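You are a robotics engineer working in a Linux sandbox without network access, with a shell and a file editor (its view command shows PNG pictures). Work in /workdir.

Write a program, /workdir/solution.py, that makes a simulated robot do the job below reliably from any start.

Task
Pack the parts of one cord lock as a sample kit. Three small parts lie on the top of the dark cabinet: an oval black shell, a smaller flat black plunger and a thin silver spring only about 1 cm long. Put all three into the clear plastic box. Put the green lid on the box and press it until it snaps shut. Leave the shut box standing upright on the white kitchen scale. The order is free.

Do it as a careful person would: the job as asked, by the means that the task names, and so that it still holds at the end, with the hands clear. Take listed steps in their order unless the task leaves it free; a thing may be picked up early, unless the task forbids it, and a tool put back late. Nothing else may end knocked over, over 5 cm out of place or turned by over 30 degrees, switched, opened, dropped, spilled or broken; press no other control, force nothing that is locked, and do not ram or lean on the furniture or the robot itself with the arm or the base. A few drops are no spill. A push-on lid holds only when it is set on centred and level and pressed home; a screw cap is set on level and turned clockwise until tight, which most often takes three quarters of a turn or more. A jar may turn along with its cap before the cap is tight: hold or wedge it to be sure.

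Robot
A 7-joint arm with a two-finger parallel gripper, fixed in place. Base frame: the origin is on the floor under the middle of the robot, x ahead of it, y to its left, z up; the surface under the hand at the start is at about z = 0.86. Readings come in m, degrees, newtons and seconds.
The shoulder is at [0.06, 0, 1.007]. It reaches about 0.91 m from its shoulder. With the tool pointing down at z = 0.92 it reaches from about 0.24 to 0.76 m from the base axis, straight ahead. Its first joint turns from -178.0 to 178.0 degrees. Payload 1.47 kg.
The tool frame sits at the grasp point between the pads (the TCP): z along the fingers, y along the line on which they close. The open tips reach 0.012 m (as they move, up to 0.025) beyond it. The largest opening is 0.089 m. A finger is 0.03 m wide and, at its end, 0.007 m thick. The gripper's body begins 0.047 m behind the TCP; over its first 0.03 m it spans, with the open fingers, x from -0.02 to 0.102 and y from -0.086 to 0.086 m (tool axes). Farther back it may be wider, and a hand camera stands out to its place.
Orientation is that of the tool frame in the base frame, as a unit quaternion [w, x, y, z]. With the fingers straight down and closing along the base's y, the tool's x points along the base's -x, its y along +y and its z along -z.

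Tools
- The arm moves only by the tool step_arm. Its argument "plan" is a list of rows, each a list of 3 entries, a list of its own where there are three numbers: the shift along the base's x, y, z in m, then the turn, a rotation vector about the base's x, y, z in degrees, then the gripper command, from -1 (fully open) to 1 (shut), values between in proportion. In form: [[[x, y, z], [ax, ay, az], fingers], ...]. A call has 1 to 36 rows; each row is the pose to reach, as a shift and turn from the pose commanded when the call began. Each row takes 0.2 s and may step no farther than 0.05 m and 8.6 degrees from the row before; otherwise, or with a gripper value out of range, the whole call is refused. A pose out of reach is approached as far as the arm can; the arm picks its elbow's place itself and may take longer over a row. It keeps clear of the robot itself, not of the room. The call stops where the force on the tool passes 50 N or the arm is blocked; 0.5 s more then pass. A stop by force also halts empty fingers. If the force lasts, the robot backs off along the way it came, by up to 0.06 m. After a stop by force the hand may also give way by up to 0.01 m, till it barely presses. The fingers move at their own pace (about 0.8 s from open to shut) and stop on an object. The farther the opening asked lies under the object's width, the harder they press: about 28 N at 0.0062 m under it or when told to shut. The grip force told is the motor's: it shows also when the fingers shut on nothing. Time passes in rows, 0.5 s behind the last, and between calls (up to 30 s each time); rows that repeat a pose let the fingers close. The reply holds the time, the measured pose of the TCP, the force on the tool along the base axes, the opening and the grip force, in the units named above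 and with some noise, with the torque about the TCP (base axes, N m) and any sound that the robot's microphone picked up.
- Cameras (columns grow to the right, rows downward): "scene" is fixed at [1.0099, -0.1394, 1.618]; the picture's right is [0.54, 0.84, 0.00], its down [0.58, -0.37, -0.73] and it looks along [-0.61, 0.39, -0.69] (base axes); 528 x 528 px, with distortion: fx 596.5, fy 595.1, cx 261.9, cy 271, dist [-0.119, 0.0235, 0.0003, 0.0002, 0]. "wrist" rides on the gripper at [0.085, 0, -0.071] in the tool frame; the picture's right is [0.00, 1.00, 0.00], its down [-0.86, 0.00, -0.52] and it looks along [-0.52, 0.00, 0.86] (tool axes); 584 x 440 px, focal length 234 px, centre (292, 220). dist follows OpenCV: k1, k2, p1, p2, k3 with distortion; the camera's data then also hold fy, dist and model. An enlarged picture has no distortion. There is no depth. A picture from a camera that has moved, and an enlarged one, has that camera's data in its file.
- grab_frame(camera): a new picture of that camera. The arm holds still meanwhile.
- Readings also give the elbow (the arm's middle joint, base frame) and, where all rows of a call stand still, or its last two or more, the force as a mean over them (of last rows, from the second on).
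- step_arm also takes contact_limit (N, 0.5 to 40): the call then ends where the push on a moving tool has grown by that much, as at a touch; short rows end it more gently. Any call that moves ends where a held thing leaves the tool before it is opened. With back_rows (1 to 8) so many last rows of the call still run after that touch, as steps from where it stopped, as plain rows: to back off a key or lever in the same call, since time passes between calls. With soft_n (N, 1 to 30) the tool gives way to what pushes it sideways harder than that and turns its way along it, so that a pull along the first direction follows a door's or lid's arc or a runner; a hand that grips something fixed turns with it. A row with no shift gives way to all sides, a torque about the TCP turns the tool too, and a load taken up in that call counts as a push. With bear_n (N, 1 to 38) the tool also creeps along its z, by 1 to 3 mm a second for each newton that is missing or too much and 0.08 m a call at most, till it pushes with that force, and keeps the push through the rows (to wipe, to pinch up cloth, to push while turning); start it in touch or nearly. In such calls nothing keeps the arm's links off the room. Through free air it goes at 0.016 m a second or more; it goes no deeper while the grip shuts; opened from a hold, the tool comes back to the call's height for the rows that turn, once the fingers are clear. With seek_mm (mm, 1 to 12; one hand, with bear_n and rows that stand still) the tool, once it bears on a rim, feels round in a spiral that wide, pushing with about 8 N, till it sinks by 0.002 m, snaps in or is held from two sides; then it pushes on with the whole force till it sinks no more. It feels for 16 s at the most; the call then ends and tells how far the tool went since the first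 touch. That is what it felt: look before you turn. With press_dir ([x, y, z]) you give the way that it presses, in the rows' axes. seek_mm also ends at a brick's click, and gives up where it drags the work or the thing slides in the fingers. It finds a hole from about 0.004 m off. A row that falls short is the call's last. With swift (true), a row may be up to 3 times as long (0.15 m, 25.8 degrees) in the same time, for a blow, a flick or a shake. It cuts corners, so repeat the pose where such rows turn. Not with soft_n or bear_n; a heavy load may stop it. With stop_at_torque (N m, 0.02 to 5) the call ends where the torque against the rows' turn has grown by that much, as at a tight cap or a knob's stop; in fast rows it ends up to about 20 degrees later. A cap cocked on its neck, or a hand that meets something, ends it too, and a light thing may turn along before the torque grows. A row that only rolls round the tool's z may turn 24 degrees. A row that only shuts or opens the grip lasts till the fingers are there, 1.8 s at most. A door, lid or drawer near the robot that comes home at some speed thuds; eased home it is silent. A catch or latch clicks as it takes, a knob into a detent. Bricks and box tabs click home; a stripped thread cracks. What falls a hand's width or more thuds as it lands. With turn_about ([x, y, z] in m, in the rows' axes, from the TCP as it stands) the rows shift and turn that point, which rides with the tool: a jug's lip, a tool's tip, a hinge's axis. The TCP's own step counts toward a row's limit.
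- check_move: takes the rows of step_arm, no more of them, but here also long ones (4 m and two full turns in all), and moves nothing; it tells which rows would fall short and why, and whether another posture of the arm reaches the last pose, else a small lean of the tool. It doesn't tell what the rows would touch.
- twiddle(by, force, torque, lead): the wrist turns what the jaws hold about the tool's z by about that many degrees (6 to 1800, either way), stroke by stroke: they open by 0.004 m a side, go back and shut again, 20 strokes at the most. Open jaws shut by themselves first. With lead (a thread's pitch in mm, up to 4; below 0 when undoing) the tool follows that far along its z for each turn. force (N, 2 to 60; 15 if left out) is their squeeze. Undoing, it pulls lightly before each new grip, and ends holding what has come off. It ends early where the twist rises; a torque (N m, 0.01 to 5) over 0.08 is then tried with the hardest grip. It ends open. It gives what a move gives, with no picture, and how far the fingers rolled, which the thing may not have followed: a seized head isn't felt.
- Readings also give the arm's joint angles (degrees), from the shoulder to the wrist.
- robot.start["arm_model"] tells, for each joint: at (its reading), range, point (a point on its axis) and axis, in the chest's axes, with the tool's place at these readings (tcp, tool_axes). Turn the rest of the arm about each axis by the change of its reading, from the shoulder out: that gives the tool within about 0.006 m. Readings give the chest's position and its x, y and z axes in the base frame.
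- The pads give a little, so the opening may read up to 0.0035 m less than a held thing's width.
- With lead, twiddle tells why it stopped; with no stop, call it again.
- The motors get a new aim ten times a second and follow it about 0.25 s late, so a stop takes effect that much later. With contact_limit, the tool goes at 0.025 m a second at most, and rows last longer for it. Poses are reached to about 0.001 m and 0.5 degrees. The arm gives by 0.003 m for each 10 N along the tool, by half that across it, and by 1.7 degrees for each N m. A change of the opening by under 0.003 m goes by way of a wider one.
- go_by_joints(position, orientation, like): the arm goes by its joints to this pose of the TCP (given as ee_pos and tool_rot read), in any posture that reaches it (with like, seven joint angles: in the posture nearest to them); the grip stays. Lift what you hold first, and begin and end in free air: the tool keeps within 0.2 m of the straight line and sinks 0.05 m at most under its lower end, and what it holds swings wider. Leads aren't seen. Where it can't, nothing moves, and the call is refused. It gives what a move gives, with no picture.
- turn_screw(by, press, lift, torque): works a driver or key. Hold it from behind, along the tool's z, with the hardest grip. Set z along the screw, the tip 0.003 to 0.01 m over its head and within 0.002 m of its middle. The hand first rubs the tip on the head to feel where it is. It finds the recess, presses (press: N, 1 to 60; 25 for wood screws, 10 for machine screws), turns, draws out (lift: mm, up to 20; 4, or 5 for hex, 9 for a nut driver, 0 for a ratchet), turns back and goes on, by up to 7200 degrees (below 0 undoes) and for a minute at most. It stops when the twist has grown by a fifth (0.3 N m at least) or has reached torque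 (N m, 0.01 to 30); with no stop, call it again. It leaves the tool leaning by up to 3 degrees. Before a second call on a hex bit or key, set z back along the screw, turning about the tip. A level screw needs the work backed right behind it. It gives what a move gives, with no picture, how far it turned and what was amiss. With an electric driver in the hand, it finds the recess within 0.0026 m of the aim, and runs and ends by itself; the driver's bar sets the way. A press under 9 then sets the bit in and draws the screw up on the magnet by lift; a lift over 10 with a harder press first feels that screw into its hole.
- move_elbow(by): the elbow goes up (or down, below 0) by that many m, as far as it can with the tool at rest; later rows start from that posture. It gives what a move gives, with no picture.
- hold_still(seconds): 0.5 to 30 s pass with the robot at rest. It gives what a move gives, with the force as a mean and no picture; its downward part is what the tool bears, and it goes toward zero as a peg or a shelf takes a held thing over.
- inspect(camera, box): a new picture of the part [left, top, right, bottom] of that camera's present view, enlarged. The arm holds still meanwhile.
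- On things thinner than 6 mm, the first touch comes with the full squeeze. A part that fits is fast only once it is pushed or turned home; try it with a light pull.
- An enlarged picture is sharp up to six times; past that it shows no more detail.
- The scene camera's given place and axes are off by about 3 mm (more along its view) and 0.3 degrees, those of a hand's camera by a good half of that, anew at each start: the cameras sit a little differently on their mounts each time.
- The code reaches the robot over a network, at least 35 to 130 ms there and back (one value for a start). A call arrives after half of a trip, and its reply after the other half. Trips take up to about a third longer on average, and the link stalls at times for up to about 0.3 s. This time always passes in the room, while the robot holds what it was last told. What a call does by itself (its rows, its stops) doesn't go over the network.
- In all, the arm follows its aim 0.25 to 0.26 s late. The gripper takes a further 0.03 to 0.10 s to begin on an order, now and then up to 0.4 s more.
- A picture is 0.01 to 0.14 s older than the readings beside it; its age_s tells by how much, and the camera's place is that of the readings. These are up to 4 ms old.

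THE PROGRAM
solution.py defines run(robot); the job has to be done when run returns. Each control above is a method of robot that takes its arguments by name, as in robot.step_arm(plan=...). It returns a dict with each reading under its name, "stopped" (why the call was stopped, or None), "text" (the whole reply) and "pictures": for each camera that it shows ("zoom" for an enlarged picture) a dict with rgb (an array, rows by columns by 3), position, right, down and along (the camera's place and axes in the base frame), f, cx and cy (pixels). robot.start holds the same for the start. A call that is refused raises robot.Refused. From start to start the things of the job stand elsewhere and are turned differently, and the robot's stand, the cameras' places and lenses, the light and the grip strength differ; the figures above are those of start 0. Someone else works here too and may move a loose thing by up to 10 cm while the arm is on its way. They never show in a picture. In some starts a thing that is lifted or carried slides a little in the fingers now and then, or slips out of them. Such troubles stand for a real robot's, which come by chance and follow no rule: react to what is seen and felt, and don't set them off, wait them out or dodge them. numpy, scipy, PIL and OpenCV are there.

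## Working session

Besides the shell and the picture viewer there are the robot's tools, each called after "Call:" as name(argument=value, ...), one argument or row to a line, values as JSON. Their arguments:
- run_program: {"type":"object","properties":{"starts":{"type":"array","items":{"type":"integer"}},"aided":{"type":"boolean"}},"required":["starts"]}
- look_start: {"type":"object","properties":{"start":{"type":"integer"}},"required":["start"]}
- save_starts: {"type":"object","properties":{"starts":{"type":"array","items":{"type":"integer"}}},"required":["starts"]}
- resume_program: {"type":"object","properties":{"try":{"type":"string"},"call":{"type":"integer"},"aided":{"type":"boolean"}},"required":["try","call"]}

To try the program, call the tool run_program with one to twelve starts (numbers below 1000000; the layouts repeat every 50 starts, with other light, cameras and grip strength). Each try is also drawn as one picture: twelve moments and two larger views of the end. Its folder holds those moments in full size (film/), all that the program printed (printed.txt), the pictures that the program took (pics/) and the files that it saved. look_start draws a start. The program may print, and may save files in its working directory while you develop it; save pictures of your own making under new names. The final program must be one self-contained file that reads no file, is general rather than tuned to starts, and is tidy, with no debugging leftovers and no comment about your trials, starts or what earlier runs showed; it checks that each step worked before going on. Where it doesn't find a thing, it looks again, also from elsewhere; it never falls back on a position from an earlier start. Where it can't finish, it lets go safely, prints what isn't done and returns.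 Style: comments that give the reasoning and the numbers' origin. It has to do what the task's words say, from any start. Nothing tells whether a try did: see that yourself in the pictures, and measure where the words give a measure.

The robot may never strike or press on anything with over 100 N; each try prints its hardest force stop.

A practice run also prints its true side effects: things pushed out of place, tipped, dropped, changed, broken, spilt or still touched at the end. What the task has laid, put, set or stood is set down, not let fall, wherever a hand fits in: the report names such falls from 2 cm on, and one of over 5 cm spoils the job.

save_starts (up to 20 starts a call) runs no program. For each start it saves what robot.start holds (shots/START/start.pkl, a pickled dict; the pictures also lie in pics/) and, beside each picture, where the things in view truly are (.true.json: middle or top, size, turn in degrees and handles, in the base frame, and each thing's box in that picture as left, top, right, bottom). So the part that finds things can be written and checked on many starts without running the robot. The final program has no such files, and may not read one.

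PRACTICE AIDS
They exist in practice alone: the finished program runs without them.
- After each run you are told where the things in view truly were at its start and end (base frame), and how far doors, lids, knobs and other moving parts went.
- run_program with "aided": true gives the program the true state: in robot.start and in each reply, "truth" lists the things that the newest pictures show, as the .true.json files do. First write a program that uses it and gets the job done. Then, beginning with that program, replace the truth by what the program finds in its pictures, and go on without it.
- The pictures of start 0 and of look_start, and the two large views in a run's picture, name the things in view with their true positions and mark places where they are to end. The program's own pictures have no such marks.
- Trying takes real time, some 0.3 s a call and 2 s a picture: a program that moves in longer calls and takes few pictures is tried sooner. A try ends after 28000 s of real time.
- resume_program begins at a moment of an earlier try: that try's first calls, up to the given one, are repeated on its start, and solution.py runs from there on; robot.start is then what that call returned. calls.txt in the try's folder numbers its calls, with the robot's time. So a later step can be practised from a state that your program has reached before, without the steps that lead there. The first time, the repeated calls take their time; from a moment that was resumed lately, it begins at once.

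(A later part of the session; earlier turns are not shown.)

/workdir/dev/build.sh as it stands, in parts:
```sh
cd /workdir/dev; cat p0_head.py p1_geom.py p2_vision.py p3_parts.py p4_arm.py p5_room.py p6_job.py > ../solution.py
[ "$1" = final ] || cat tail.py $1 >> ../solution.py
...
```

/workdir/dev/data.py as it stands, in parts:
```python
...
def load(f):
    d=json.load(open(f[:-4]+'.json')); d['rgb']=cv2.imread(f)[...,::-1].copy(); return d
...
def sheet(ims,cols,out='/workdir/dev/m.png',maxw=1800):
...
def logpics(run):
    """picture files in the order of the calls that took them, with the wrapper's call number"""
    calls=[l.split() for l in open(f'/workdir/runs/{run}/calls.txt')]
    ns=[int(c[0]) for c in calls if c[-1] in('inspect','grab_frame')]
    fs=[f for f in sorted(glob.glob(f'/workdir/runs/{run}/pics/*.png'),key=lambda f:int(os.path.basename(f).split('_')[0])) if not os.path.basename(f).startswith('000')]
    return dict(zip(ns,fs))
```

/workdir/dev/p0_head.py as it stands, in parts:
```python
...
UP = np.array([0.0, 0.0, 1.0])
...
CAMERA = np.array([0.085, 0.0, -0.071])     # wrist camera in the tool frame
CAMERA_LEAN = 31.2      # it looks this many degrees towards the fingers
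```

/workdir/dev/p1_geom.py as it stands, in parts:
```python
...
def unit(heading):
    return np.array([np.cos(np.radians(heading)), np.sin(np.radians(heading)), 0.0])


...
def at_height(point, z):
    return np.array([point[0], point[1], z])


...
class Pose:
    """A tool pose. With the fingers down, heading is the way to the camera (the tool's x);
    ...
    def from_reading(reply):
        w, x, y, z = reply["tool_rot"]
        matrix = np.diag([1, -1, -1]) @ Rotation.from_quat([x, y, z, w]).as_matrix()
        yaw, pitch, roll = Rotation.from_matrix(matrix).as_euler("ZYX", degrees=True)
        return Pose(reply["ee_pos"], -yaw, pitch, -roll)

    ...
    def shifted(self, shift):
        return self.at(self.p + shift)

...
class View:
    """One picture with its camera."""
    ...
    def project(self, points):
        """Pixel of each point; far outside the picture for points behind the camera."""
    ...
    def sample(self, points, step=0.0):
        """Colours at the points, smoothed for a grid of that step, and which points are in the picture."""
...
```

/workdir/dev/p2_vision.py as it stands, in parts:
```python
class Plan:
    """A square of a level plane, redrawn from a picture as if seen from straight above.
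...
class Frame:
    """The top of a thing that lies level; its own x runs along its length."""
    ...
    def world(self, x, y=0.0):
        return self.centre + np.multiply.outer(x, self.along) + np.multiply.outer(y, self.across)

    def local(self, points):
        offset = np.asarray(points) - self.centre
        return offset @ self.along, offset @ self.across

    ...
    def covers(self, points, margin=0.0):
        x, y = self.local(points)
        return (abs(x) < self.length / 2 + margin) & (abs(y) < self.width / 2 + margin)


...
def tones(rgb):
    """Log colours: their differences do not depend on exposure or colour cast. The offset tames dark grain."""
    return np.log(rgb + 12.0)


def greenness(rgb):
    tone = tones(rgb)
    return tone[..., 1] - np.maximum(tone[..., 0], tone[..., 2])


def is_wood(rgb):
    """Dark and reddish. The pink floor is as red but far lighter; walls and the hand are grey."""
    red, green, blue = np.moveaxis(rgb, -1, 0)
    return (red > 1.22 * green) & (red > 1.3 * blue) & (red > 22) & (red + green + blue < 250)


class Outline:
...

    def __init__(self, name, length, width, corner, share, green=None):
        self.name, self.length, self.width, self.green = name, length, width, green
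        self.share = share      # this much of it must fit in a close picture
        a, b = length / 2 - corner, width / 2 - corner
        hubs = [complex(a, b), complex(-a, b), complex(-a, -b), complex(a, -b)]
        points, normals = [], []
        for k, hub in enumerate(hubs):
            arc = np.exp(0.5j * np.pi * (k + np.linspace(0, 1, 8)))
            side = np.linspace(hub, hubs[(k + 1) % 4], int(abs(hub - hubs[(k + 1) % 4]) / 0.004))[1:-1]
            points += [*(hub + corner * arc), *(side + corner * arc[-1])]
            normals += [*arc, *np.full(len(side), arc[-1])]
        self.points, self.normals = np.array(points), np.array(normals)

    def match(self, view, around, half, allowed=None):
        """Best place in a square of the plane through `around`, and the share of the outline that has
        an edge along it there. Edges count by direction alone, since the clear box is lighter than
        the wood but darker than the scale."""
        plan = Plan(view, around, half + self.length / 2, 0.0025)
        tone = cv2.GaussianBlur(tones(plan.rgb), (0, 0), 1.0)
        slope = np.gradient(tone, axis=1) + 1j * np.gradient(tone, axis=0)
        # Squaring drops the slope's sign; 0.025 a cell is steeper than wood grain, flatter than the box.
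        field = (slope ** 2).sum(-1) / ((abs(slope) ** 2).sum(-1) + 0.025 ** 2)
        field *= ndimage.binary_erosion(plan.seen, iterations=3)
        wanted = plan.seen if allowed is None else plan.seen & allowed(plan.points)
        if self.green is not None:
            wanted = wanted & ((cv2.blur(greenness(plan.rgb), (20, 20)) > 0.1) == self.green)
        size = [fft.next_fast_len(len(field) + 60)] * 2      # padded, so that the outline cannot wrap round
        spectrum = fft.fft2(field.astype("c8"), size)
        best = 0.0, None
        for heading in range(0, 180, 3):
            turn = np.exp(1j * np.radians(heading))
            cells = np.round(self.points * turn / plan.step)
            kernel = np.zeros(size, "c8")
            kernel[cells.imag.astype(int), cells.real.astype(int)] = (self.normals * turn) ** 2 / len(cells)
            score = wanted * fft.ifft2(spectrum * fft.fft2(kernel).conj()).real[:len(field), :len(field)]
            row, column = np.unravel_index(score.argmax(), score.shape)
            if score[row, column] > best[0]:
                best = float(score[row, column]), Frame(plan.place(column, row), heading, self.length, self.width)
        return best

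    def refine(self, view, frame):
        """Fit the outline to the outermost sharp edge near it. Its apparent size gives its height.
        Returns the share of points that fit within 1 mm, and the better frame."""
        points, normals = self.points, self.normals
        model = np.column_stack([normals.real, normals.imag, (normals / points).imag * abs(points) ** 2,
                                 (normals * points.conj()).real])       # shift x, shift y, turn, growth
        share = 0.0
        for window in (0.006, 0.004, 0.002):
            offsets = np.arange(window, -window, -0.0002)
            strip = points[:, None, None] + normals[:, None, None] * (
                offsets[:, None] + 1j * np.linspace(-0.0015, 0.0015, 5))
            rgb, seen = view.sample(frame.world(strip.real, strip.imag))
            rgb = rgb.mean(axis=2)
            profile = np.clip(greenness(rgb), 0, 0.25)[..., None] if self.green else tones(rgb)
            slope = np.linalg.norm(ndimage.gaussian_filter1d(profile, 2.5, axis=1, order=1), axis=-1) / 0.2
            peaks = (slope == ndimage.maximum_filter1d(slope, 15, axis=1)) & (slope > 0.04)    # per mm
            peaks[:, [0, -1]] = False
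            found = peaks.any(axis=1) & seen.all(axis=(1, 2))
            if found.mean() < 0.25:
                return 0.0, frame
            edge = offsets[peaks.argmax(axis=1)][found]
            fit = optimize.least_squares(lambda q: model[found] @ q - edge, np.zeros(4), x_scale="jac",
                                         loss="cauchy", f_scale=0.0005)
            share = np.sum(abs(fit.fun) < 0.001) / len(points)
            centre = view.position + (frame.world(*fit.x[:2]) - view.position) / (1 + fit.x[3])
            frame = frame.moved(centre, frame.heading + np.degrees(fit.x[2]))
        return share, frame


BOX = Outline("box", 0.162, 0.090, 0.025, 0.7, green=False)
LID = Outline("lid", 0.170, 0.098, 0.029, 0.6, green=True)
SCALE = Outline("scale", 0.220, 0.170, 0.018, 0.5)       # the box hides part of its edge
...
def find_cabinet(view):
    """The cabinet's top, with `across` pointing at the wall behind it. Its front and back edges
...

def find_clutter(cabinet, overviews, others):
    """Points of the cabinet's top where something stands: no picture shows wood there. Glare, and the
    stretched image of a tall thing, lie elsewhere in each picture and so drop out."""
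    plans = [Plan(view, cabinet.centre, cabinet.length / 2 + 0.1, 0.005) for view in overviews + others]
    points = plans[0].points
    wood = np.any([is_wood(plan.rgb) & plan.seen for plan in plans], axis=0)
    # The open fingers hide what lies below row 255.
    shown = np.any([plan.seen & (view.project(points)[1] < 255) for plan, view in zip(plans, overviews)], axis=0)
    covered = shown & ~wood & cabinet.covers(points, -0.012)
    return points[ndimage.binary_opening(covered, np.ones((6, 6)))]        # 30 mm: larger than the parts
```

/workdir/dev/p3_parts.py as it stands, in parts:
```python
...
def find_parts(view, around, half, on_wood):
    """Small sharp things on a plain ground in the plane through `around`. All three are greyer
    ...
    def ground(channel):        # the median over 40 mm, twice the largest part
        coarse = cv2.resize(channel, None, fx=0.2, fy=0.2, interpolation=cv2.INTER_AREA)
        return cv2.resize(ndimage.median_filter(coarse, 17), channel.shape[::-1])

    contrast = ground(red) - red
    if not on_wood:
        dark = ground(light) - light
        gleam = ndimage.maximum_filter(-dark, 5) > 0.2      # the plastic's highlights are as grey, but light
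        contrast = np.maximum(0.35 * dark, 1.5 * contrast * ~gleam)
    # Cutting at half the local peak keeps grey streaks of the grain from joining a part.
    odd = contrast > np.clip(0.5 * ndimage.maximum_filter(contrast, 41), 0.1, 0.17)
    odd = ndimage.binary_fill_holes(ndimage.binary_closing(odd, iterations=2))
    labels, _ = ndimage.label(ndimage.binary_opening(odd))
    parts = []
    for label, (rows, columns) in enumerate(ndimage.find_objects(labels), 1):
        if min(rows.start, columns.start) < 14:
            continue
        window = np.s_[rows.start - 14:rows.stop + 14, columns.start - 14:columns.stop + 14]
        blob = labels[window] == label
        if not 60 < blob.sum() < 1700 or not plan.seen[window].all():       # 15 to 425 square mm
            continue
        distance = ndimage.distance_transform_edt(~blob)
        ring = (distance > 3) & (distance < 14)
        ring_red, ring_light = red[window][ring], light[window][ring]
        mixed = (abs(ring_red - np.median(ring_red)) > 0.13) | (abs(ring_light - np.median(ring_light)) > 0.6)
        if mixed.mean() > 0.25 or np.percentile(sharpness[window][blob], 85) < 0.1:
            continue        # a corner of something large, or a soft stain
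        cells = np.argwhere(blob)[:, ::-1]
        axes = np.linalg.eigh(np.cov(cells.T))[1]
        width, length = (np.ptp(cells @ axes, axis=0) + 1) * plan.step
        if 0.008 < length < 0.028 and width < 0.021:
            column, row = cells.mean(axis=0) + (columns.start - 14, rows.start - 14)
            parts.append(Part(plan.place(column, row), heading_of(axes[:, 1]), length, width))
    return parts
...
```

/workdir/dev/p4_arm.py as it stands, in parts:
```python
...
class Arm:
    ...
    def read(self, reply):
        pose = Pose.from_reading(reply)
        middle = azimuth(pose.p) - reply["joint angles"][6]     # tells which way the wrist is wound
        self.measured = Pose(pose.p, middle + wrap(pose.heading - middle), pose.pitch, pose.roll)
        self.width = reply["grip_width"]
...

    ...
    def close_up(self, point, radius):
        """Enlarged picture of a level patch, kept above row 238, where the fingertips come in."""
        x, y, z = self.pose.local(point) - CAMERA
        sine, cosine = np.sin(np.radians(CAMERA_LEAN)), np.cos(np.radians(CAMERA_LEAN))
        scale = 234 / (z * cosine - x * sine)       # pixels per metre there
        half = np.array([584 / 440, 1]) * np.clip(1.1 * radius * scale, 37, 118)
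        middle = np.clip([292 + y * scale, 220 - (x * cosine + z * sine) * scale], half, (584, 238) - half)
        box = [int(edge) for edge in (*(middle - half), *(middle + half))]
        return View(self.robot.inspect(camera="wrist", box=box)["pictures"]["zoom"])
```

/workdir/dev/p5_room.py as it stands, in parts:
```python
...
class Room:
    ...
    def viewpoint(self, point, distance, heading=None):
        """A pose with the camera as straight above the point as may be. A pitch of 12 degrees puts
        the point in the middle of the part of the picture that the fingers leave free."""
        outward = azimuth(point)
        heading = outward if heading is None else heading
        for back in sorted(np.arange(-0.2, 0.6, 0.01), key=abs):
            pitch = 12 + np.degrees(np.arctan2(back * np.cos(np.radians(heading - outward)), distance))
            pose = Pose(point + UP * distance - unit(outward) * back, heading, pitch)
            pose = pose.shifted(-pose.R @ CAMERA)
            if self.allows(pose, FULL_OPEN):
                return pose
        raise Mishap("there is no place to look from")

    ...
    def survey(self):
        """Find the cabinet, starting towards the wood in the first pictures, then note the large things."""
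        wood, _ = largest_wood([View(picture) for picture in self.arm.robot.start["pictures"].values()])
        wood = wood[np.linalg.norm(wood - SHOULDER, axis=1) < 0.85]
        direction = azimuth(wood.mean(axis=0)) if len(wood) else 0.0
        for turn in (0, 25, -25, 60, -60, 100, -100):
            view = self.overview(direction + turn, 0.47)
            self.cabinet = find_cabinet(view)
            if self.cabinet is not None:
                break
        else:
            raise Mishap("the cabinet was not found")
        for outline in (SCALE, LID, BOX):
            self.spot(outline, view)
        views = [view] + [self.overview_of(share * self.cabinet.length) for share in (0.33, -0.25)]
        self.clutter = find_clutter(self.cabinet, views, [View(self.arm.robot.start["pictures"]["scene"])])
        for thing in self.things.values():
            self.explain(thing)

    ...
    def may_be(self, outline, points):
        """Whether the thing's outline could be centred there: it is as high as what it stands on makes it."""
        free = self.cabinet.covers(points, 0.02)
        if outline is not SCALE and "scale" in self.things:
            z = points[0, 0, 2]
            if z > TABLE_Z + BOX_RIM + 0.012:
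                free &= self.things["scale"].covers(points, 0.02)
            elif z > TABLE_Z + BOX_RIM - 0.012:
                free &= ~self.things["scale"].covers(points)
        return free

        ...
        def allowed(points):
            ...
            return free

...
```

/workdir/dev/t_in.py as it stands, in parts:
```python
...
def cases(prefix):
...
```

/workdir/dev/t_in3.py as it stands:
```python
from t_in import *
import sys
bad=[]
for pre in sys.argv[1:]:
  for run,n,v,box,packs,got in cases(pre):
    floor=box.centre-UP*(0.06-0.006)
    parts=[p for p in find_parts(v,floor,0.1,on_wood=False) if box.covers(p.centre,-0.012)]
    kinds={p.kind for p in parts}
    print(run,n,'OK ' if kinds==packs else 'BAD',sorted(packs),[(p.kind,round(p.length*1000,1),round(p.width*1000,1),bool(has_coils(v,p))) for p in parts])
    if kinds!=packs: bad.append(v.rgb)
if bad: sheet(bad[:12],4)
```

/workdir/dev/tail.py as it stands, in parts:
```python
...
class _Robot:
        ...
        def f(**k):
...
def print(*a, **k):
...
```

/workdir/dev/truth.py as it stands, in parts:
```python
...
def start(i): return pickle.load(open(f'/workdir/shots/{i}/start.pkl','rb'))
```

```bash
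cd /workdir/dev && cat > t_in4.py <<'EOF'
from t_in import *
seen=set()
for pre in ['028','027']:
  for run,n,v,box,packs,got in cases(pre):
    k=(run,len(packs))
    if k in seen or 'spring' not in packs or len(packs)==2: continue
    seen.add(k)
    floor=box.centre-UP*(0.06-0.006)
    plan=Plan(v,floor,0.1,0.0005)
    tone = cv2.GaussianBlur(tones(plan.rgb), (0, 0), 1.0)
    light, red = tone.mean(axis=-1), cv2.GaussianBlur(tone[..., 0] - tone[..., 2], (0, 0), 0.7)
    sharp = np.hypot(*np.gradient(light)) / 0.5
    def ground(channel):
        coarse = cv2.resize(channel, None, fx=0.2, fy=0.2, interpolation=cv2.INTER_AREA)
        return cv2.resize(ndimage.median_filter(coarse, 17), channel.shape[::-1])
    c=ground(red)-red; d=ground(light)-light
    x,y=box.local(plan.points); m=(abs(x)<0.011)&(abs(y)<0.02)
    pk=c[m].max(); b=m&(c>pk/2)
    rest=box.covers(plan.points,-0.016)&(ndimage.maximum_filter(d,15)<0.3)&~m
    print(run[2:],n,f'peak {pk:.2f} area {b.sum()} dark {d[b].min():.2f} {np.median(d[b]):.2f} {d[b].max():.2f} sharp {np.percentile(sharp[b],85):.3f} rest {c[rest].max():.2f} at dark {d[rest][c[rest].argmax()]:.2f}')
EOF
python t_in4.py
```

```text
8_start0 40 peak 0.16 area 94 dark 0.08 0.21 0.27 sharp 0.128 rest 0.02 at dark -0.03
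8_start0 78 peak 0.17 area 98 dark 0.09 0.18 0.26 sharp 0.127 rest 0.02 at dark -0.04
8_start1 39 peak 0.14 area 102 dark 0.10 0.18 0.26 sharp 0.103 rest 0.02 at dark -0.05
8_start1 73 peak 0.17 area 92 dark 0.10 0.17 0.23 sharp 0.100 rest 0.01 at dark -0.02
8_start12 58 peak 0.14 area 98 dark 0.08 0.16 0.21 sharp 0.094 rest 0.02 at dark -0.09
8_start12 86 peak 0.17 area 83 dark 0.05 0.13 0.20 sharp 0.089 rest 0.04 at dark -0.19
8_start3 39 peak 0.13 area 104 dark 0.09 0.18 0.25 sharp 0.105 rest 0.02 at dark -0.05
8_start3 75 peak 0.15 area 88 dark 0.05 0.16 0.21 sharp 0.114 rest 0.02 at dark -0.05
8_start5 51 peak 0.15 area 100 dark 0.07 0.19 0.25 sharp 0.099 rest 0.02 at dark -0.05
8_start6 41 peak 0.15 area 98 dark 0.11 0.20 0.26 sharp 0.106 rest 0.02 at dark -0.05
8_start6 79 peak 0.14 area 110 dark 0.07 0.17 0.24 sharp 0.100 rest 0.02 at dark -0.05
8_start8 41 peak 0.15 area 91 dark 0.12 0.19 0.25 sharp 0.091 rest 0.02 at dark -0.05
8_start8 75 peak 0.15 area 96 dark 0.08 0.16 0.20 sharp 0.077 rest 0.01 at dark -0.04
8_start9 41 peak 0.15 area 98 dark 0.08 0.17 0.21 sharp 0.076 rest 0.02 at dark -0.05
7_start0 129 peak 0.13 area 93 dark 0.01 0.13 0.28 sharp 0.133 rest 0.02 at dark -0.05
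7_start4 35 peak 0.14 area 82 dark -0.05 0.10 0.24 sharp 0.115 rest 0.01 at dark -0.02
7_start5 159 peak 0.12 area 77 dark -0.01 0.15 0.30 sharp 0.110 rest 0.02 at dark -0.06
7_start7 43 peak 0.13 area 86 dark 0.04 0.17 0.25 sharp 0.119 rest 0.02 at dark -0.06
7_start7 262 peak 0.14 area 71 dark -0.10 0.10 0.20 sharp 0.145 rest 0.03 at dark 0.00
```

```bash
cd /workdir/dev && python - <<'EOF'
s=open('p3_parts.py').read()
s=s.replace("contrast = np.maximum(0.35 * dark, 1.5 * contrast * ~gleam)","contrast = np.maximum(0.35 * dark, 2 * contrast * ~gleam)")
s=s.replace("np.percentile(sharpness[window][blob], 85) < 0.1:","np.percentile(sharpness[window][blob], 85) < (0.1 if on_wood else 0.04):")
open('p3_parts.py','w').write(s)
EOF
python t_in3.py 028 027 | grep BAD | cut -c1-150 | sed 's/np.float64//g' | head -20; grep -n "MISHAP" -B6 ../runs/028_start12/log.txt | sed -n 20,45p | cut -c1-170; grep "cabinet\|clutter" ../runs/028_start{9,12}/log.txt | cut -c1-400; ls ../runs | wc -l; ls ../runs | cut -c1-3 | uniq -c | tr '\n' ' '
```

```text
027_start0 243 BAD ['spring'] []
027_start1 380 BAD ['plunger', 'shell'] [('shell', (22.2), (16.0), True), ('plunger', (16.5), (12.5), False), 
027_start1 389 BAD ['plunger', 'shell'] [('shell', (22.2), (15.9), True), ('plunger', (16.1), (12.0), False), 
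027_start2 139 BAD ['shell'] [('spring', (10.0), (2.6), False), ('shell', (22.7), (16.2), True)]
027_start2 160 BAD ['shell'] [('spring', (11.5), (2.5), False), ('shell', (22.5), (16.3), True)]
027_start2 169 BAD ['shell'] [('spring', (9.0), (3.0), True), ('shell', (22.5), (16.2), True)]
027_start2 178 BAD ['shell'] [('spring', (11.0), (2.5), False), ('shell', (22.5), (16.3), True)]
027_start2 196 BAD ['shell'] [('spring', (12.0), (2.5), False), ('shell', (22.7), (16.3), True)]
027_start2 205 BAD ['shell'] [('spring', (11.5), (3.0), True), ('shell', (22.6), (16.3), True)]
027_start2 214 BAD ['shell'] [('spring', (11.5), (3.0), True), ('shell', (22.6), (16.3), True)]
027_start2 366 BAD ['plunger', 'shell'] [('plunger', (16.5), (12.1), False), ('spring', (12.0), (2.1), False),
027_start3 130 BAD [] [('spring', (10.8), (2.6), False)]
027_start3 140 BAD [] [('spring', (10.8), (2.7), True)]
027_start3 161 BAD [] [('spring', (11.8), (3.0), True)]
027_start3 204 BAD [] [('spring', (12.2), (2.7), False)]
027_start4 60 BAD ['spring'] []
027_start4 69 BAD ['spring'] []
027_start4 150 BAD ['spring'] []
027_start4 159 BAD ['spring'] []
027_start4 168 BAD ['spring'] []
98-[106 230.7]   grip 0.0885 -> 0.089
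99:[107 231.8] MISHAP there is no place to look from
100-[107 231.8] LET_GO 
101-[108 233.0]   grip 0.0885 -> 0.089
102:[109 234.2] MISHAP there is no place to look from
103-[109 234.2] LET_GO 
104-[110 235.4]   grip 0.0885 -> 0.089
105:[111 236.5] MISHAP there is no place to look from
106-[111 236.5] LET_GO 
107-[112 237.8]   grip 0.0885 -> 0.089
108:[113 238.9] MISHAP there is no place to look from
109-[113 238.9] LET_GO 
110-[114 240.1]   grip 0.0885 -> 0.089
111:[115 241.2] MISHAP there is no place to look from
../runs/028_start9/log.txt:[  3   6.4] cabinet (0.5750,0.3850,0.8600) h0.0 1090.0x520.0
../runs/028_start9/log.txt:[  7  13.9] clutter 816 [(-55, 10), (-55, 15), (-55, 20), (-55, 25), (-50, 5), (-50, 10), (-50, 15), (-50, 20), (-50, 25), (-45, 5), (-45, 10), (-45, 15), (-45, 20), (-45, 25), (35, -10), (40, -10), (45, -10)]
../runs/028_start12/log.txt:[  3   7.8] cabinet (0.5350,0.0375,0.8600) h270.0 895.0x520.0
../runs/028_start12/log.txt:[  7  17.2] clutter 464 [(25, -10), (25, -5), (30, -10), (30, -5), (35, -10), (35, -5), (35, 10), (35, 15), (35, 20), (40, 10), (40, 15), (40, 20), (45, 15), (45, 20)]
53
      1 003       3 004       1 005       1 006       1 007       1 008       1 009      12 010       1 011       1 012       1 013       1 014       1 015       1 016       1 017       1 018       1 019       1 020       1 021       1 022       1 023       1 024       1 025       1 026       8 027       8 028 
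```

```bash
cd /workdir/dev && cat > t_in5.py <<'EOF'
from t_in import *
want={('027_start2',139),('027_start3',130),('027_start1',380),('027_start4',60),('027_start0',243),('027_start3',204)}
ims=[]
for run,n,v,box,packs,got in cases('027'):
    if (run,n) in want:
        im=v.rgb.copy(); floor=box.centre-UP*0.054
        for p in find_parts(v,floor,0.1,on_wood=False):
            if box.covers(p.centre,-0.012):
                u,w=v.project(p.centre); cv2.circle(im,(int(u),int(w)),45,(255,0,0),1); cv2.putText(im,p.kind,(int(u)-30,int(w)-48),0,0.5,(255,0,0))
        cv2.putText(im,f'{run} {n}',(5,20),0,0.6,(255,255,0)); ims.append(im)
sheet(ims,3)
EOF
python t_in5.py
```

```text
(no output)
```

View /workdir/dev/m.png

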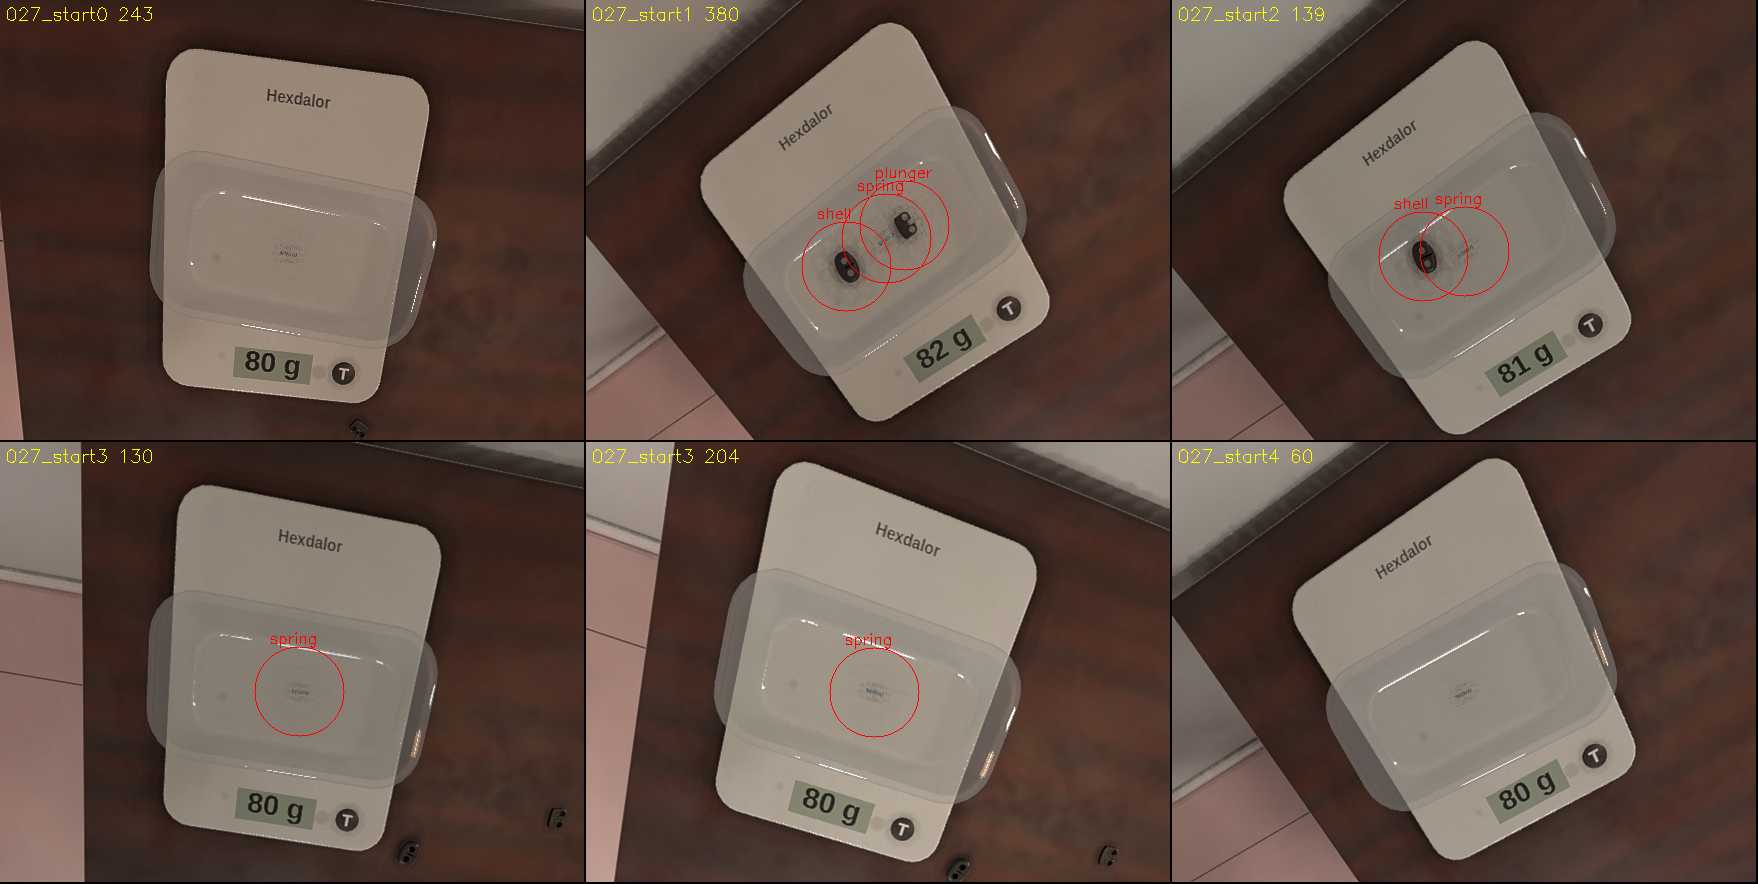

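```bash
cd /workdir/dev && grep -n "PRESS_LID" -A32 ../runs/028_start6/log.txt | cut -c1-190 | head -44; grep -h "STOP" ../runs/028_start*/log.txt | cut -c1-260
```

```text
83:[ 98 213.9] PRESS_LID 
84-[100 220.9]   feel -1.8 xy err 1.3 at (0.2803,0.5436,0.9677) h8.0 p0.3 r-0.4 w 0.0001
85-[101 222.5]   HEARD snap
86-[102 225.7]   travel off (0.2542,0.4790,1.1574) h67.9 p12.0 r0.0 (0.2547,0.4756,1.1566) h67.8 p12.1 r0.1
87-[103 225.7]   match lid 0.83 (0.2824,0.5574,0.8840) h0.0 170.0x98.0
88-[103 225.7]   refine lid 0.50 (0.2856,0.5584,0.8985) h0.2 170.0x98.0  err along 7.6 across 12.4 yaw 0.2 tilt 0 z [0.93, 0.947]
89-[103 225.7]   match lid 0.00 None
90-[103 225.7]   match lid 0.95 (0.2774,0.5499,0.9445) h0.0 170.0x98.0
91-[103 225.7]   refine lid 1.00 (0.2775,0.5498,0.9420) h0.2 170.0x98.0  err along -0.5 across 3.8 yaw 0.2 tilt 0 z [0.93, 0.947]
92-[105 227.5]   match scale 0.71 (0.2594,0.5178,0.8780) h3.0 220.0x170.0
93-[105 227.5]   refine scale 0.70 (0.2638,0.5131,0.8785) h0.1 220.0x170.0  err along -13.2 across -26.8 yaw 0.1 tilt 0 z [0.86, 0.878]
94-[107 229.2]   match scale 0.64 (0.2488,0.5156,0.8780) h0.0 220.0x170.0
95-[107 229.2]   refine scale 0.73 (0.2538,0.5148,0.8844) h-0.4 220.0x170.0  err along -23.1 across -25.3 yaw -0.4 tilt 0 z [0.86, 0.878]
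96-[109 231.0]   match lid 0.84 (0.2700,0.5497,0.8840) h0.0 170.0x98.0
97-[109 231.0]   refine lid 0.00 (0.2700,0.5497,0.8840) h0.0 170.0x98.0  err along -8.0 across 3.7 yaw 0.0 tilt 0 z [0.93, 0.947]
98-[109 231.0]   match lid 0.25 (0.2525,0.6022,0.9265) h93.0 170.0x98.0
99-[109 231.0]   match lid 0.96 (0.2750,0.5497,0.9445) h0.0 170.0x98.0
100-[109 231.0]   refine lid 1.00 (0.2776,0.5497,0.9419) h0.2 170.0x98.0  err along -0.4 across 3.7 yaw 0.2 tilt 0 z [0.93, 0.947]
101-[109 231.0] MOVE_SHUT_BOX 
102-[111 240.0]   feel -0.5 xy err 1.5 at (0.2775,0.5932,0.9680) h0.5 p-0.0 r0.2 w 0.0299
103-[113 242.8]   grip 0.0000 -> 0.0
104-[113 242.8] MISHAP the fingers hold nothing
105-[113 242.8] LET_GO 
106-[114 244.1]   grip 0.0100 -> 0.0099
107-[115 245.9]   TRUTH moved lid [0.278, 0.559, 0.946] -> [0.278, 0.549, 0.939] 1.0 0
108-[117 249.4]   match lid 0.84 (0.2826,0.5597,0.8840) h0.0 170.0x98.0
109-[117 249.4]   refine lid 0.50 (0.2858,0.5600,0.8989) h0.5 170.0x98.0  err along 7.9 across 11.0 yaw -0.5 tilt 0 z [0.93, 0.947]
110-[117 249.4]   match lid 0.28 (0.2501,0.6022,0.9265) h72.0 170.0x98.0
111-[117 249.4]   match lid 0.95 (0.2751,0.5522,0.9445) h0.0 170.0x98.0
112-[117 249.4]   refine lid 1.00 (0.2775,0.5526,0.9420) h0.6 170.0x98.0  err along -0.5 across 3.6 yaw -0.4 tilt 0 z [0.93, 0.947]
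113-[119 251.4]   match scale 0.57 (0.2486,0.5174,0.8780) h0.0 220.0x170.0
114-[119 251.4]   refine scale 0.71 (0.2471,0.5166,0.8896) h-0.3 220.0x170.0  err along -29.8 across -23.6 yaw -0.3 tilt 0 z [0.86, 0.878]
115-[121 253.4]   match lid 0.84 (0.2850,0.5501,0.8840) h0.0 170.0x98.0
```

```bash
cd /workdir/dev && grep -h -B4 -A6 "left the tool" ../runs/028_start{0,1,3,5,6,8,9,12}/log.txt | grep -v "MISHAP\|match\|LET_GO" | cut -c1-150 | head -60; ls ../shots | wc -l
```

```text
40
```

```bash
cd /workdir/dev && cat > t_sc.py <<'EOF'
from t_in import *
L=logpics('028_start6'); ims=[]
for n,c,h in ((105,(0.2638,0.5131,0.8785),0.1),(107,(0.2538,0.5148,0.8844),-0.4)):
    v=View(load(L[n])); im=v.rgb.copy(); f=Frame(c,h,0.22,0.17)
    u,w=v.project(f.world(SCALE.points.real,SCALE.points.imag))
    for a,b in zip(u,w): cv2.circle(im,(int(a),int(b)),1,(255,0,0),-1)
    ims.append(im)
sheet(ims,2)
EOF
python t_sc.py; grep "scale" ../runs/028_start6/log.txt | head -5 | cut -c1-170; grep -h "MISHAP\|STOP" ../runs/028_start{0,1,3,8}/log.txt | cut -c1-200
```

```text
[  3   6.2]   match scale 0.98 (0.2775,0.5450,0.8780) h90.0 220.0x170.0
[  9  15.4]   match scale 0.91 (0.2750,0.5400,0.8780) h90.0 220.0x170.0
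[  9  15.4]   refine scale 0.80 (0.2793,0.5429,0.8917) h90.1 220.0x170.0  err along 2.9 across -2.3 yaw 0.1 tilt 0 z [0.86, 0.878]
[105 227.5]   match scale 0.71 (0.2594,0.5178,0.8780) h3.0 220.0x170.0
[105 227.5]   refine scale 0.70 (0.2638,0.5131,0.8785) h0.1 220.0x170.0  err along -13.2 across -26.8 yaw 0.1 tilt 0 z [0.86, 0.878]
```

View /workdir/dev/m.png

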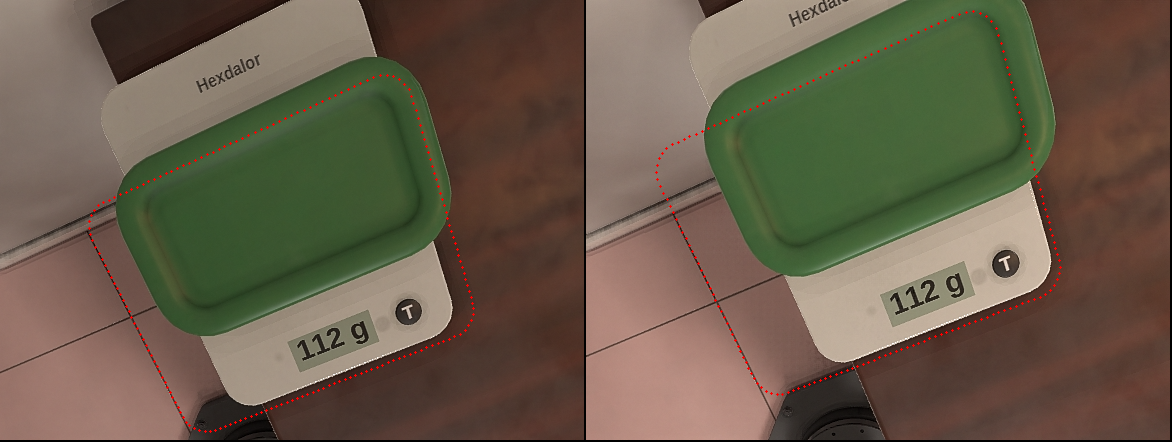

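```bash
cd /workdir/dev && cat > t_cam.py <<'EOF'
from t_in import *
import pickle
o=[]
for f in sorted(glob.glob('/workdir/shots/*/start.pkl')):
    s=pickle.load(open(f,'rb')); w=s['pictures']['wrist']; P=Pose.from_reading(s)
    al=np.array(w['along'])@P.R; r=np.array(w['right'])@P.R
    o.append([*P.local(np.array(w['position'])),np.degrees(np.arctan2(-al[0],al[2])),al[1],r[0],w['f'],w['cx'],w['cy'],*w['rgb'].shape[:2],w.get('dist') is not None])
o=np.array(o,float); print(o.min(0).round(4)); print(o.max(0).round(4))
EOF
python t_cam.py; grep -h "MISHAP" ../runs/028_start*/log.txt | sed 's/.*MISHAP//' | cut -c1-90 | sort | uniq -c
```

```text
[ 8.39000e-02 -8.00000e-04 -7.17000e-02  3.10083e+01 -1.90000e-03
 -2.10000e-03  2.34100e+02  2.92000e+02  2.20000e+02  4.40000e+02
  5.84000e+02  0.00000e+00]
[ 8.62000e-02  1.20000e-03 -7.11000e-02  3.12723e+01  2.60000e-03
  2.90000e-03  2.34100e+02  2.92000e+02  2.20000e+02  4.40000e+02
  5.84000e+02  0.00000e+00]
      9  the fingers did not come down beside the plunger
      1  the fingers hold nothing
      1  the fingers met something above the box
     10  the inside of the box is out of reach
      7  there is no place to look from
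```

```bash
cd /workdir/dev && for d in ../runs/027_start*; do echo == $d; grep -B3 -A3 "STOP.*left" $d/log.txt | grep -v "MISHAP\|match\|LET_GO\|refine\|parts" | cut -c1-170 | head -8; done | head -70
```

```text
== ../runs/027_start0
[  7  14.4] MOVE_BOX 
[ 10  24.0]   grip 0.0000 -> 0.0071
[ 12  28.8]   STOP stopped in row 15: the held thing left the tool; the commanded pose is now the measured one
[ 13  30.3]   grip 0.0100 -> 0.0099
== ../runs/027_start1
[ 21  44.6]   part_grip (0.3121,0.1630,0.8850) h57.1 p0.0 r0.0 open 0.029 skew -90
[ 23  51.4]   feel -0.2 xy err 0.5 at (0.3122,0.1626,0.8848) h57.2 p0.1 r-0.1 w 0.0291
[ 24  52.9]   grip 0.0000 -> 0.012
[ 27  64.4]   STOP stopped in row 23: the held thing left the tool; the commanded pose is now the measured one
[ 28  65.9]   grip 0.0101 -> 0.0103
== ../runs/027_start2
[356 745.7]   feel -0.3 xy err 0.6 at (0.3036,-0.6166,0.9077) h-180.0 p0.1 r0.1 w 0.03
[358 748.6]   grip 0.0000 -> 0.0122
[358 748.6] PUT_LID 
[360 751.6]   STOP stopped in row 5: the held thing left the tool; the commanded pose is now the measured one
[361 753.0]   grip 0.0100 -> 0.01
== ../runs/027_start3
== ../runs/027_start4
== ../runs/027_start5
[  7  15.3] MOVE_BOX 
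[ 10  25.1]   grip 0.0000 -> 0.0074
[ 12  30.2]   STOP stopped in row 16: the held thing left the tool; the commanded pose is now the measured one
[ 13  31.7]   grip 0.0100 -> 0.0099
== ../runs/027_start6
== ../runs/027_start7
```

```bash
cd /workdir/dev && cat > t_cab.py <<'EOF'
from t_in import *
import sys
def survey_views(run):
    L=logpics(run); ks=[k for k in sorted(L) if 'wrist' in L[k]][:3]
    return [View(load(L[k])) for k in ks], View(load(glob.glob(f'/workdir/runs/{run}/pics/000_scene.png')[0]))
if __name__=='__main__':
  ims=[]
  for run in sys.argv[1:]:
    vs,sc=survey_views(run); cab=find_cabinet(vs[0])
    x, y = np.meshgrid(np.arange(-0.75, 0.75, 0.004), np.arange(0.35, -0.35, -0.004))
    for v in vs+[sc]:
        rgb,seen=v.sample(cab.world(x,y),0.004); rgb=rgb*seen[...,None]
        w=is_wood(rgb)&seen; im=np.clip(rgb*1.5,0,255); im[w&~ndimage.binary_erosion(w)]=(0,255,255)
        im[cab.covers(cab.world(x,y),0.002)&~cab.covers(cab.world(x,y),-0.002)]=(255,255,0); ims.append(im)
  sheet(ims,4)
EOF
python t_cab.py 028_start9 028_start1 028_start6 028_start12
```

```text
(no output)
```

View /workdir/dev/m.png

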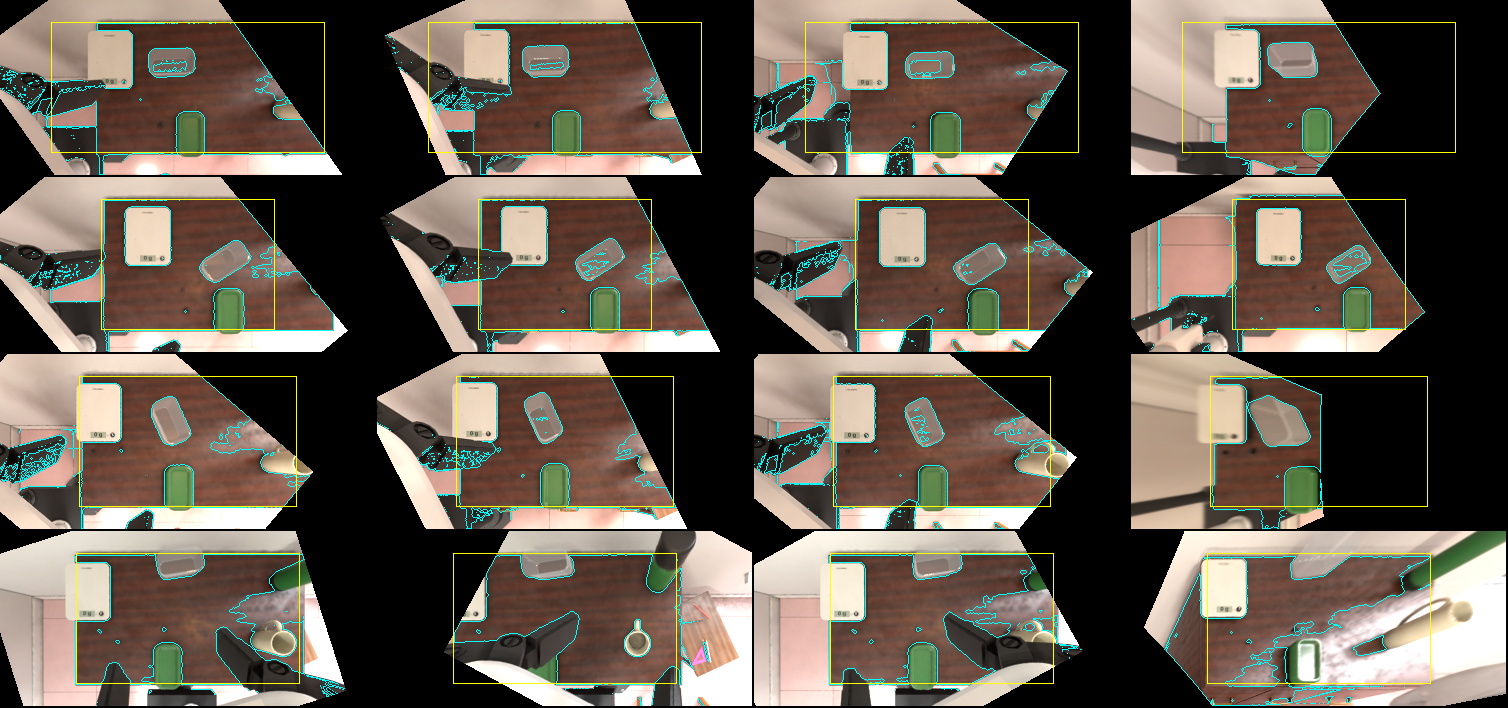

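```bash
cd /workdir/dev && python - <<'EOF'
import re
def sub(f,a,b):
    s=open(f).read(); assert s.count(a)==1,(f,a,s.count(a)); open(f,'w').write(s.replace(a,b))
s=open('p2_vision.py').read()
i=s.index('def find_clutter')
s=s[:i]+'''def chart(cabinet, overviews, scene, things):
    """The cabinet with its ends measured, and the points of its top where something unknown stands:
    no picture shows wood there. Glare, and the stretched image of a tall thing, lie elsewhere in each."""
    depth = cabinet.width / 2 - 0.012
    x, y = np.meshgrid(np.arange(-180, 180) * 0.005, np.arange(-depth, depth, 0.005))
    points = cabinet.world(x, y)
    wood, sure, shown = np.zeros((3, *x.shape), bool)
    for view in [*overviews, scene]:
        rgb, seen = view.sample(points, 0.005)
        wood |= seen & is_wood(rgb)
        if view is not scene:
            seen &= view.project(points)[1] < 255       # the open fingers begin at this row
            sure |= seen & is_wood(rgb)
            shown |= seen
    for thing in things:
        shown &= ~thing.covers(points, 0.01)
    # The top goes on while most of what is shown is wood; where nothing is, the first estimate decides.
    gain = np.cumsum((shown * (sure - 0.45)).sum(axis=0) + np.sign(cabinet.length / 2 - abs(x[0])))
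    left, right = x[0, gain[:180].argmin()], x[0, 180 + gain[180:].argmax()]
    cabinet = Frame(cabinet.world((left + right) / 2), cabinet.heading, right - left, cabinet.width)
    covered = shown & ~wood & cabinet.covers(points, -0.01)
    return cabinet, points[ndimage.binary_opening(covered, np.ones((6, 6)))]       # 30 mm: larger than the parts
'''
open('p2_vision.py','w').write(s)
sub('p2_vision.py','''        field *= ndimage.binary_erosion(plan.seen, iterations=3)
        wanted = plan.seen if allowed is None else plan.seen & allowed(plan.points)
        if self.green is not None:
            wanted = wanted & ((cv2.blur(greenness(plan.rgb), (20, 20)) > 0.1) == self.green)
''','''        green = greenness(plan.rgb)
        field *= ndimage.binary_erosion(plan.seen & (self.green | (green < 0.2)), iterations=3)
        wanted = plan.seen if allowed is None else plan.seen & allowed(plan.points)
        if self is not SCALE:       # the lid may lie on the scale
            wanted = wanted & ((cv2.blur(green, (20, 20)) > 0.1) == self.green)
''')
sub('p2_vision.py','corner, share, green=None)','corner, share, green=False)')
sub('p2_vision.py','0.025, 0.7, green=False)','0.025, 0.7)')
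sub('p2_vision.py','''            found = peaks.any(axis=1) & seen.all(axis=(1, 2))
''','''            found = peaks.any(axis=1) & seen.all(axis=(1, 2)) & (self.green | (greenness(rgb).min(axis=1) < 0.2))
''')
sub('p4_arm.py','''        x, y, z = self.pose.local(point) - CAMERA
        sine, cosine = np.sin(np.radians(CAMERA_LEAN)), np.cos(np.radians(CAMERA_LEAN))
        scale = 234 / (z * cosine - x * sine)       # pixels per metre there
        half = np.array([584 / 440, 1]) * np.clip(1.1 * radius * scale, 37, 118)
        middle = np.clip([292 + y * scale, 220 - (x * cosine + z * sine) * scale], half, (584, 238) - half)
''','''        x, y, z = (self.pose.local([point + radius * unit(h) for h in range(0, 360, 30)]) - CAMERA).T
        sine, cosine = np.sin(np.radians(CAMERA_LEAN)), np.cos(np.radians(CAMERA_LEAN))
        pixels = (292, 220) + 234 * (np.array([y, -x * cosine - z * sine]) / (z * cosine - x * sine)).T
        shape = np.array([584 / 440, 1])
        half = shape * np.clip(max(np.ptp(pixels, axis=0) / 2 / shape), 37, 118)     # 37: six times enlarged
        middle = np.clip((pixels.min(axis=0) + pixels.max(axis=0)) / 2, half, (584, 238) - half)
''')
sub('p5_room.py','''        heading = outward if heading is None else heading
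        for back in sorted(np.arange(-0.2, 0.6, 0.01), key=abs):
            pitch = 12 + np.degrees(np.arctan2(back * np.cos(np.radians(heading - outward)), distance))
            pose = Pose(point + UP * distance - unit(outward) * back, heading, pitch)
            pose = pose.shifted(-pose.R @ CAMERA)
''','''        wanted = outward if heading is None else heading
        options = itertools.product(np.arange(-0.2, 0.6, 0.01), (0, 0.06, 0.12),
                                    {wanted, (wanted + outward) / 2, outward, outward - 45, outward + 45})
        for back, higher, heading in sorted(options, key=lambda o: abs(o[0]) + 1.5 * o[1] + 0.004 * abs(o[2] - wanted)):
            pitch, roll, _ = np.degrees(np.arctan2(back * unit(heading - outward), distance + higher))
            pose = Pose(point + UP * (distance + higher) - unit(outward) * back, heading, 12 + pitch, roll)
            pose = pose.shifted(-pose.R @ CAMERA)
''')
sub('p5_room.py','''        self.clutter = find_clutter(self.cabinet, views, [View(self.arm.robot.start["pictures"]["scene"])])
''','''        scene = View(self.arm.robot.start["pictures"]["scene"])
        self.cabinet, self.clutter = chart(self.cabinet, views, scene, self.things.values())
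''')
sub('p5_room.py','''free &= self.things["scale"].covers(points, 0.02)''','''free &= self.things["scale"].covers(points, 0.06)''')
EOF
cat > t_cab2.py <<'EOF'
from t_cab import *
ims=[]
for d in sorted(glob.glob(f'/workdir/runs/{sys.argv[1]}_start*')):
    run=os.path.basename(d); vs,sc=survey_views(run); cab=find_cabinet(vs[0]); things=[]
    for o,z in ((SCALE,0.878),(LID,0.884),(BOX,0.92)):
        s,f=o.match(vs[0],at_height(cab.centre,z),cab.length/2,lambda p:cab.covers(p,0.02))
        if s>0.45: things.append(f)
    c2,cl=chart(cab,vs,sc,things)
    for t in things: cl=cl[~t.covers(cl,0.045)]
    print(run,round(cab.length,3),round(c2.length,3),len(things),len(cl))
    x, y = np.meshgrid(np.arange(-0.65, 0.65, 0.003), np.arange(0.32, -0.32, -0.003)); P=c2.world(x,y); im=np.zeros((*x.shape,3))
    for v in [vs[1],vs[2],vs[0]]:
        rgb,seen=v.sample(P,0.003); seen&=v.project(P)[1]<255; im[seen]=rgb[seen]*1.5
    im=np.clip(im,0,255); im[c2.covers(P,0.002)&~c2.covers(P,-0.002)]=(255,255,0)
    if len(cl):
        a,b=c2.local(cl); im[((0.32-b)/0.003).astype(int),((a+0.65)/0.003).astype(int)]=(0,255,255)
    ims.append(im)
sheet(ims,4)
EOF
python t_cab2.py 028
```

```text
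028_start0 0.92 0.925 3 442
028_start1 0.69 0.92 3 88
028_start12 0.895 0.92 3 493
028_start3 0.913 0.915 3 491
028_start5 0.919 0.925 3 309
028_start6 0.865 0.855 3 651
028_start8 0.919 0.905 3 397
028_start9 1.09 0.96 3 143
```

View /workdir/dev/m.png

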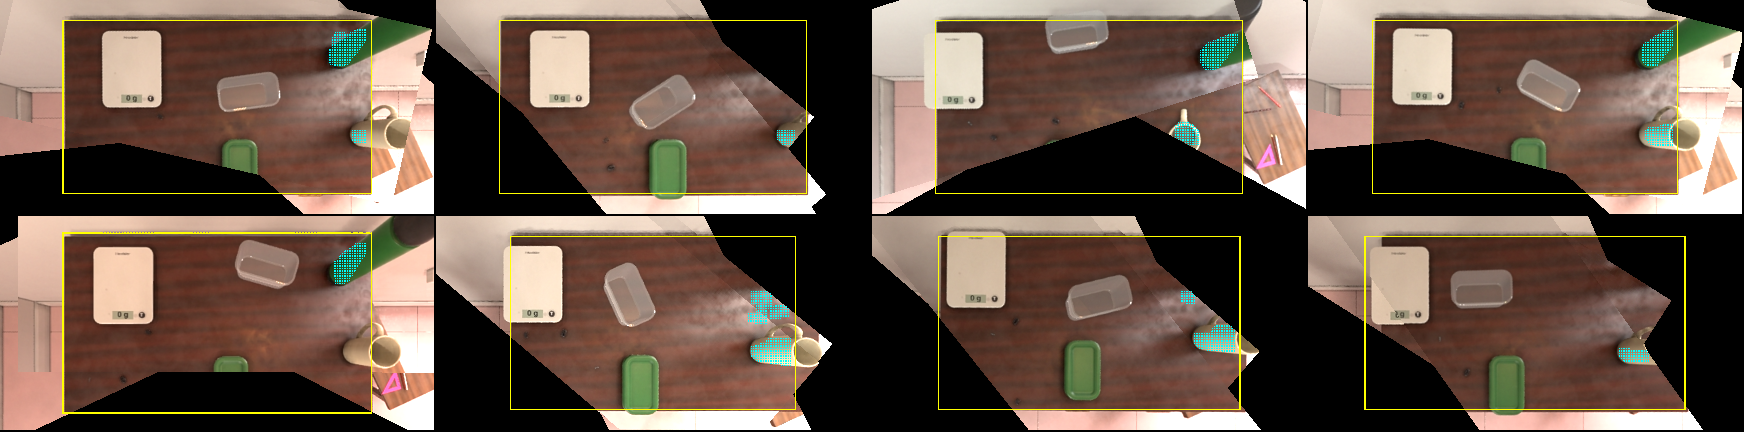

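```bash
cd /workdir/dev && cat > t_cab3.py <<'EOF'
from t_cab import *
ims=[]
for run in ('028_start5','028_start0','028_start9'):
    vs,sc=survey_views(run); cab=find_cabinet(vs[0])
    x, y = np.meshgrid(np.arange(0.15, 0.6, 0.0015), np.arange(0.28, -0.28, -0.0015)); P=cab.world(x,y)
    for v in vs+[sc]:
        rgb,seen=v.sample(P,0.005); rgb=rgb*seen[...,None]
        w=is_wood(rgb)&seen; im=np.clip(rgb*1.5,0,255); im[w&~ndimage.binary_erosion(w)]=(0,255,255); ims.append(im)
sheet(ims,6)
EOF
python t_cab3.py
```

```text
(no output)
```

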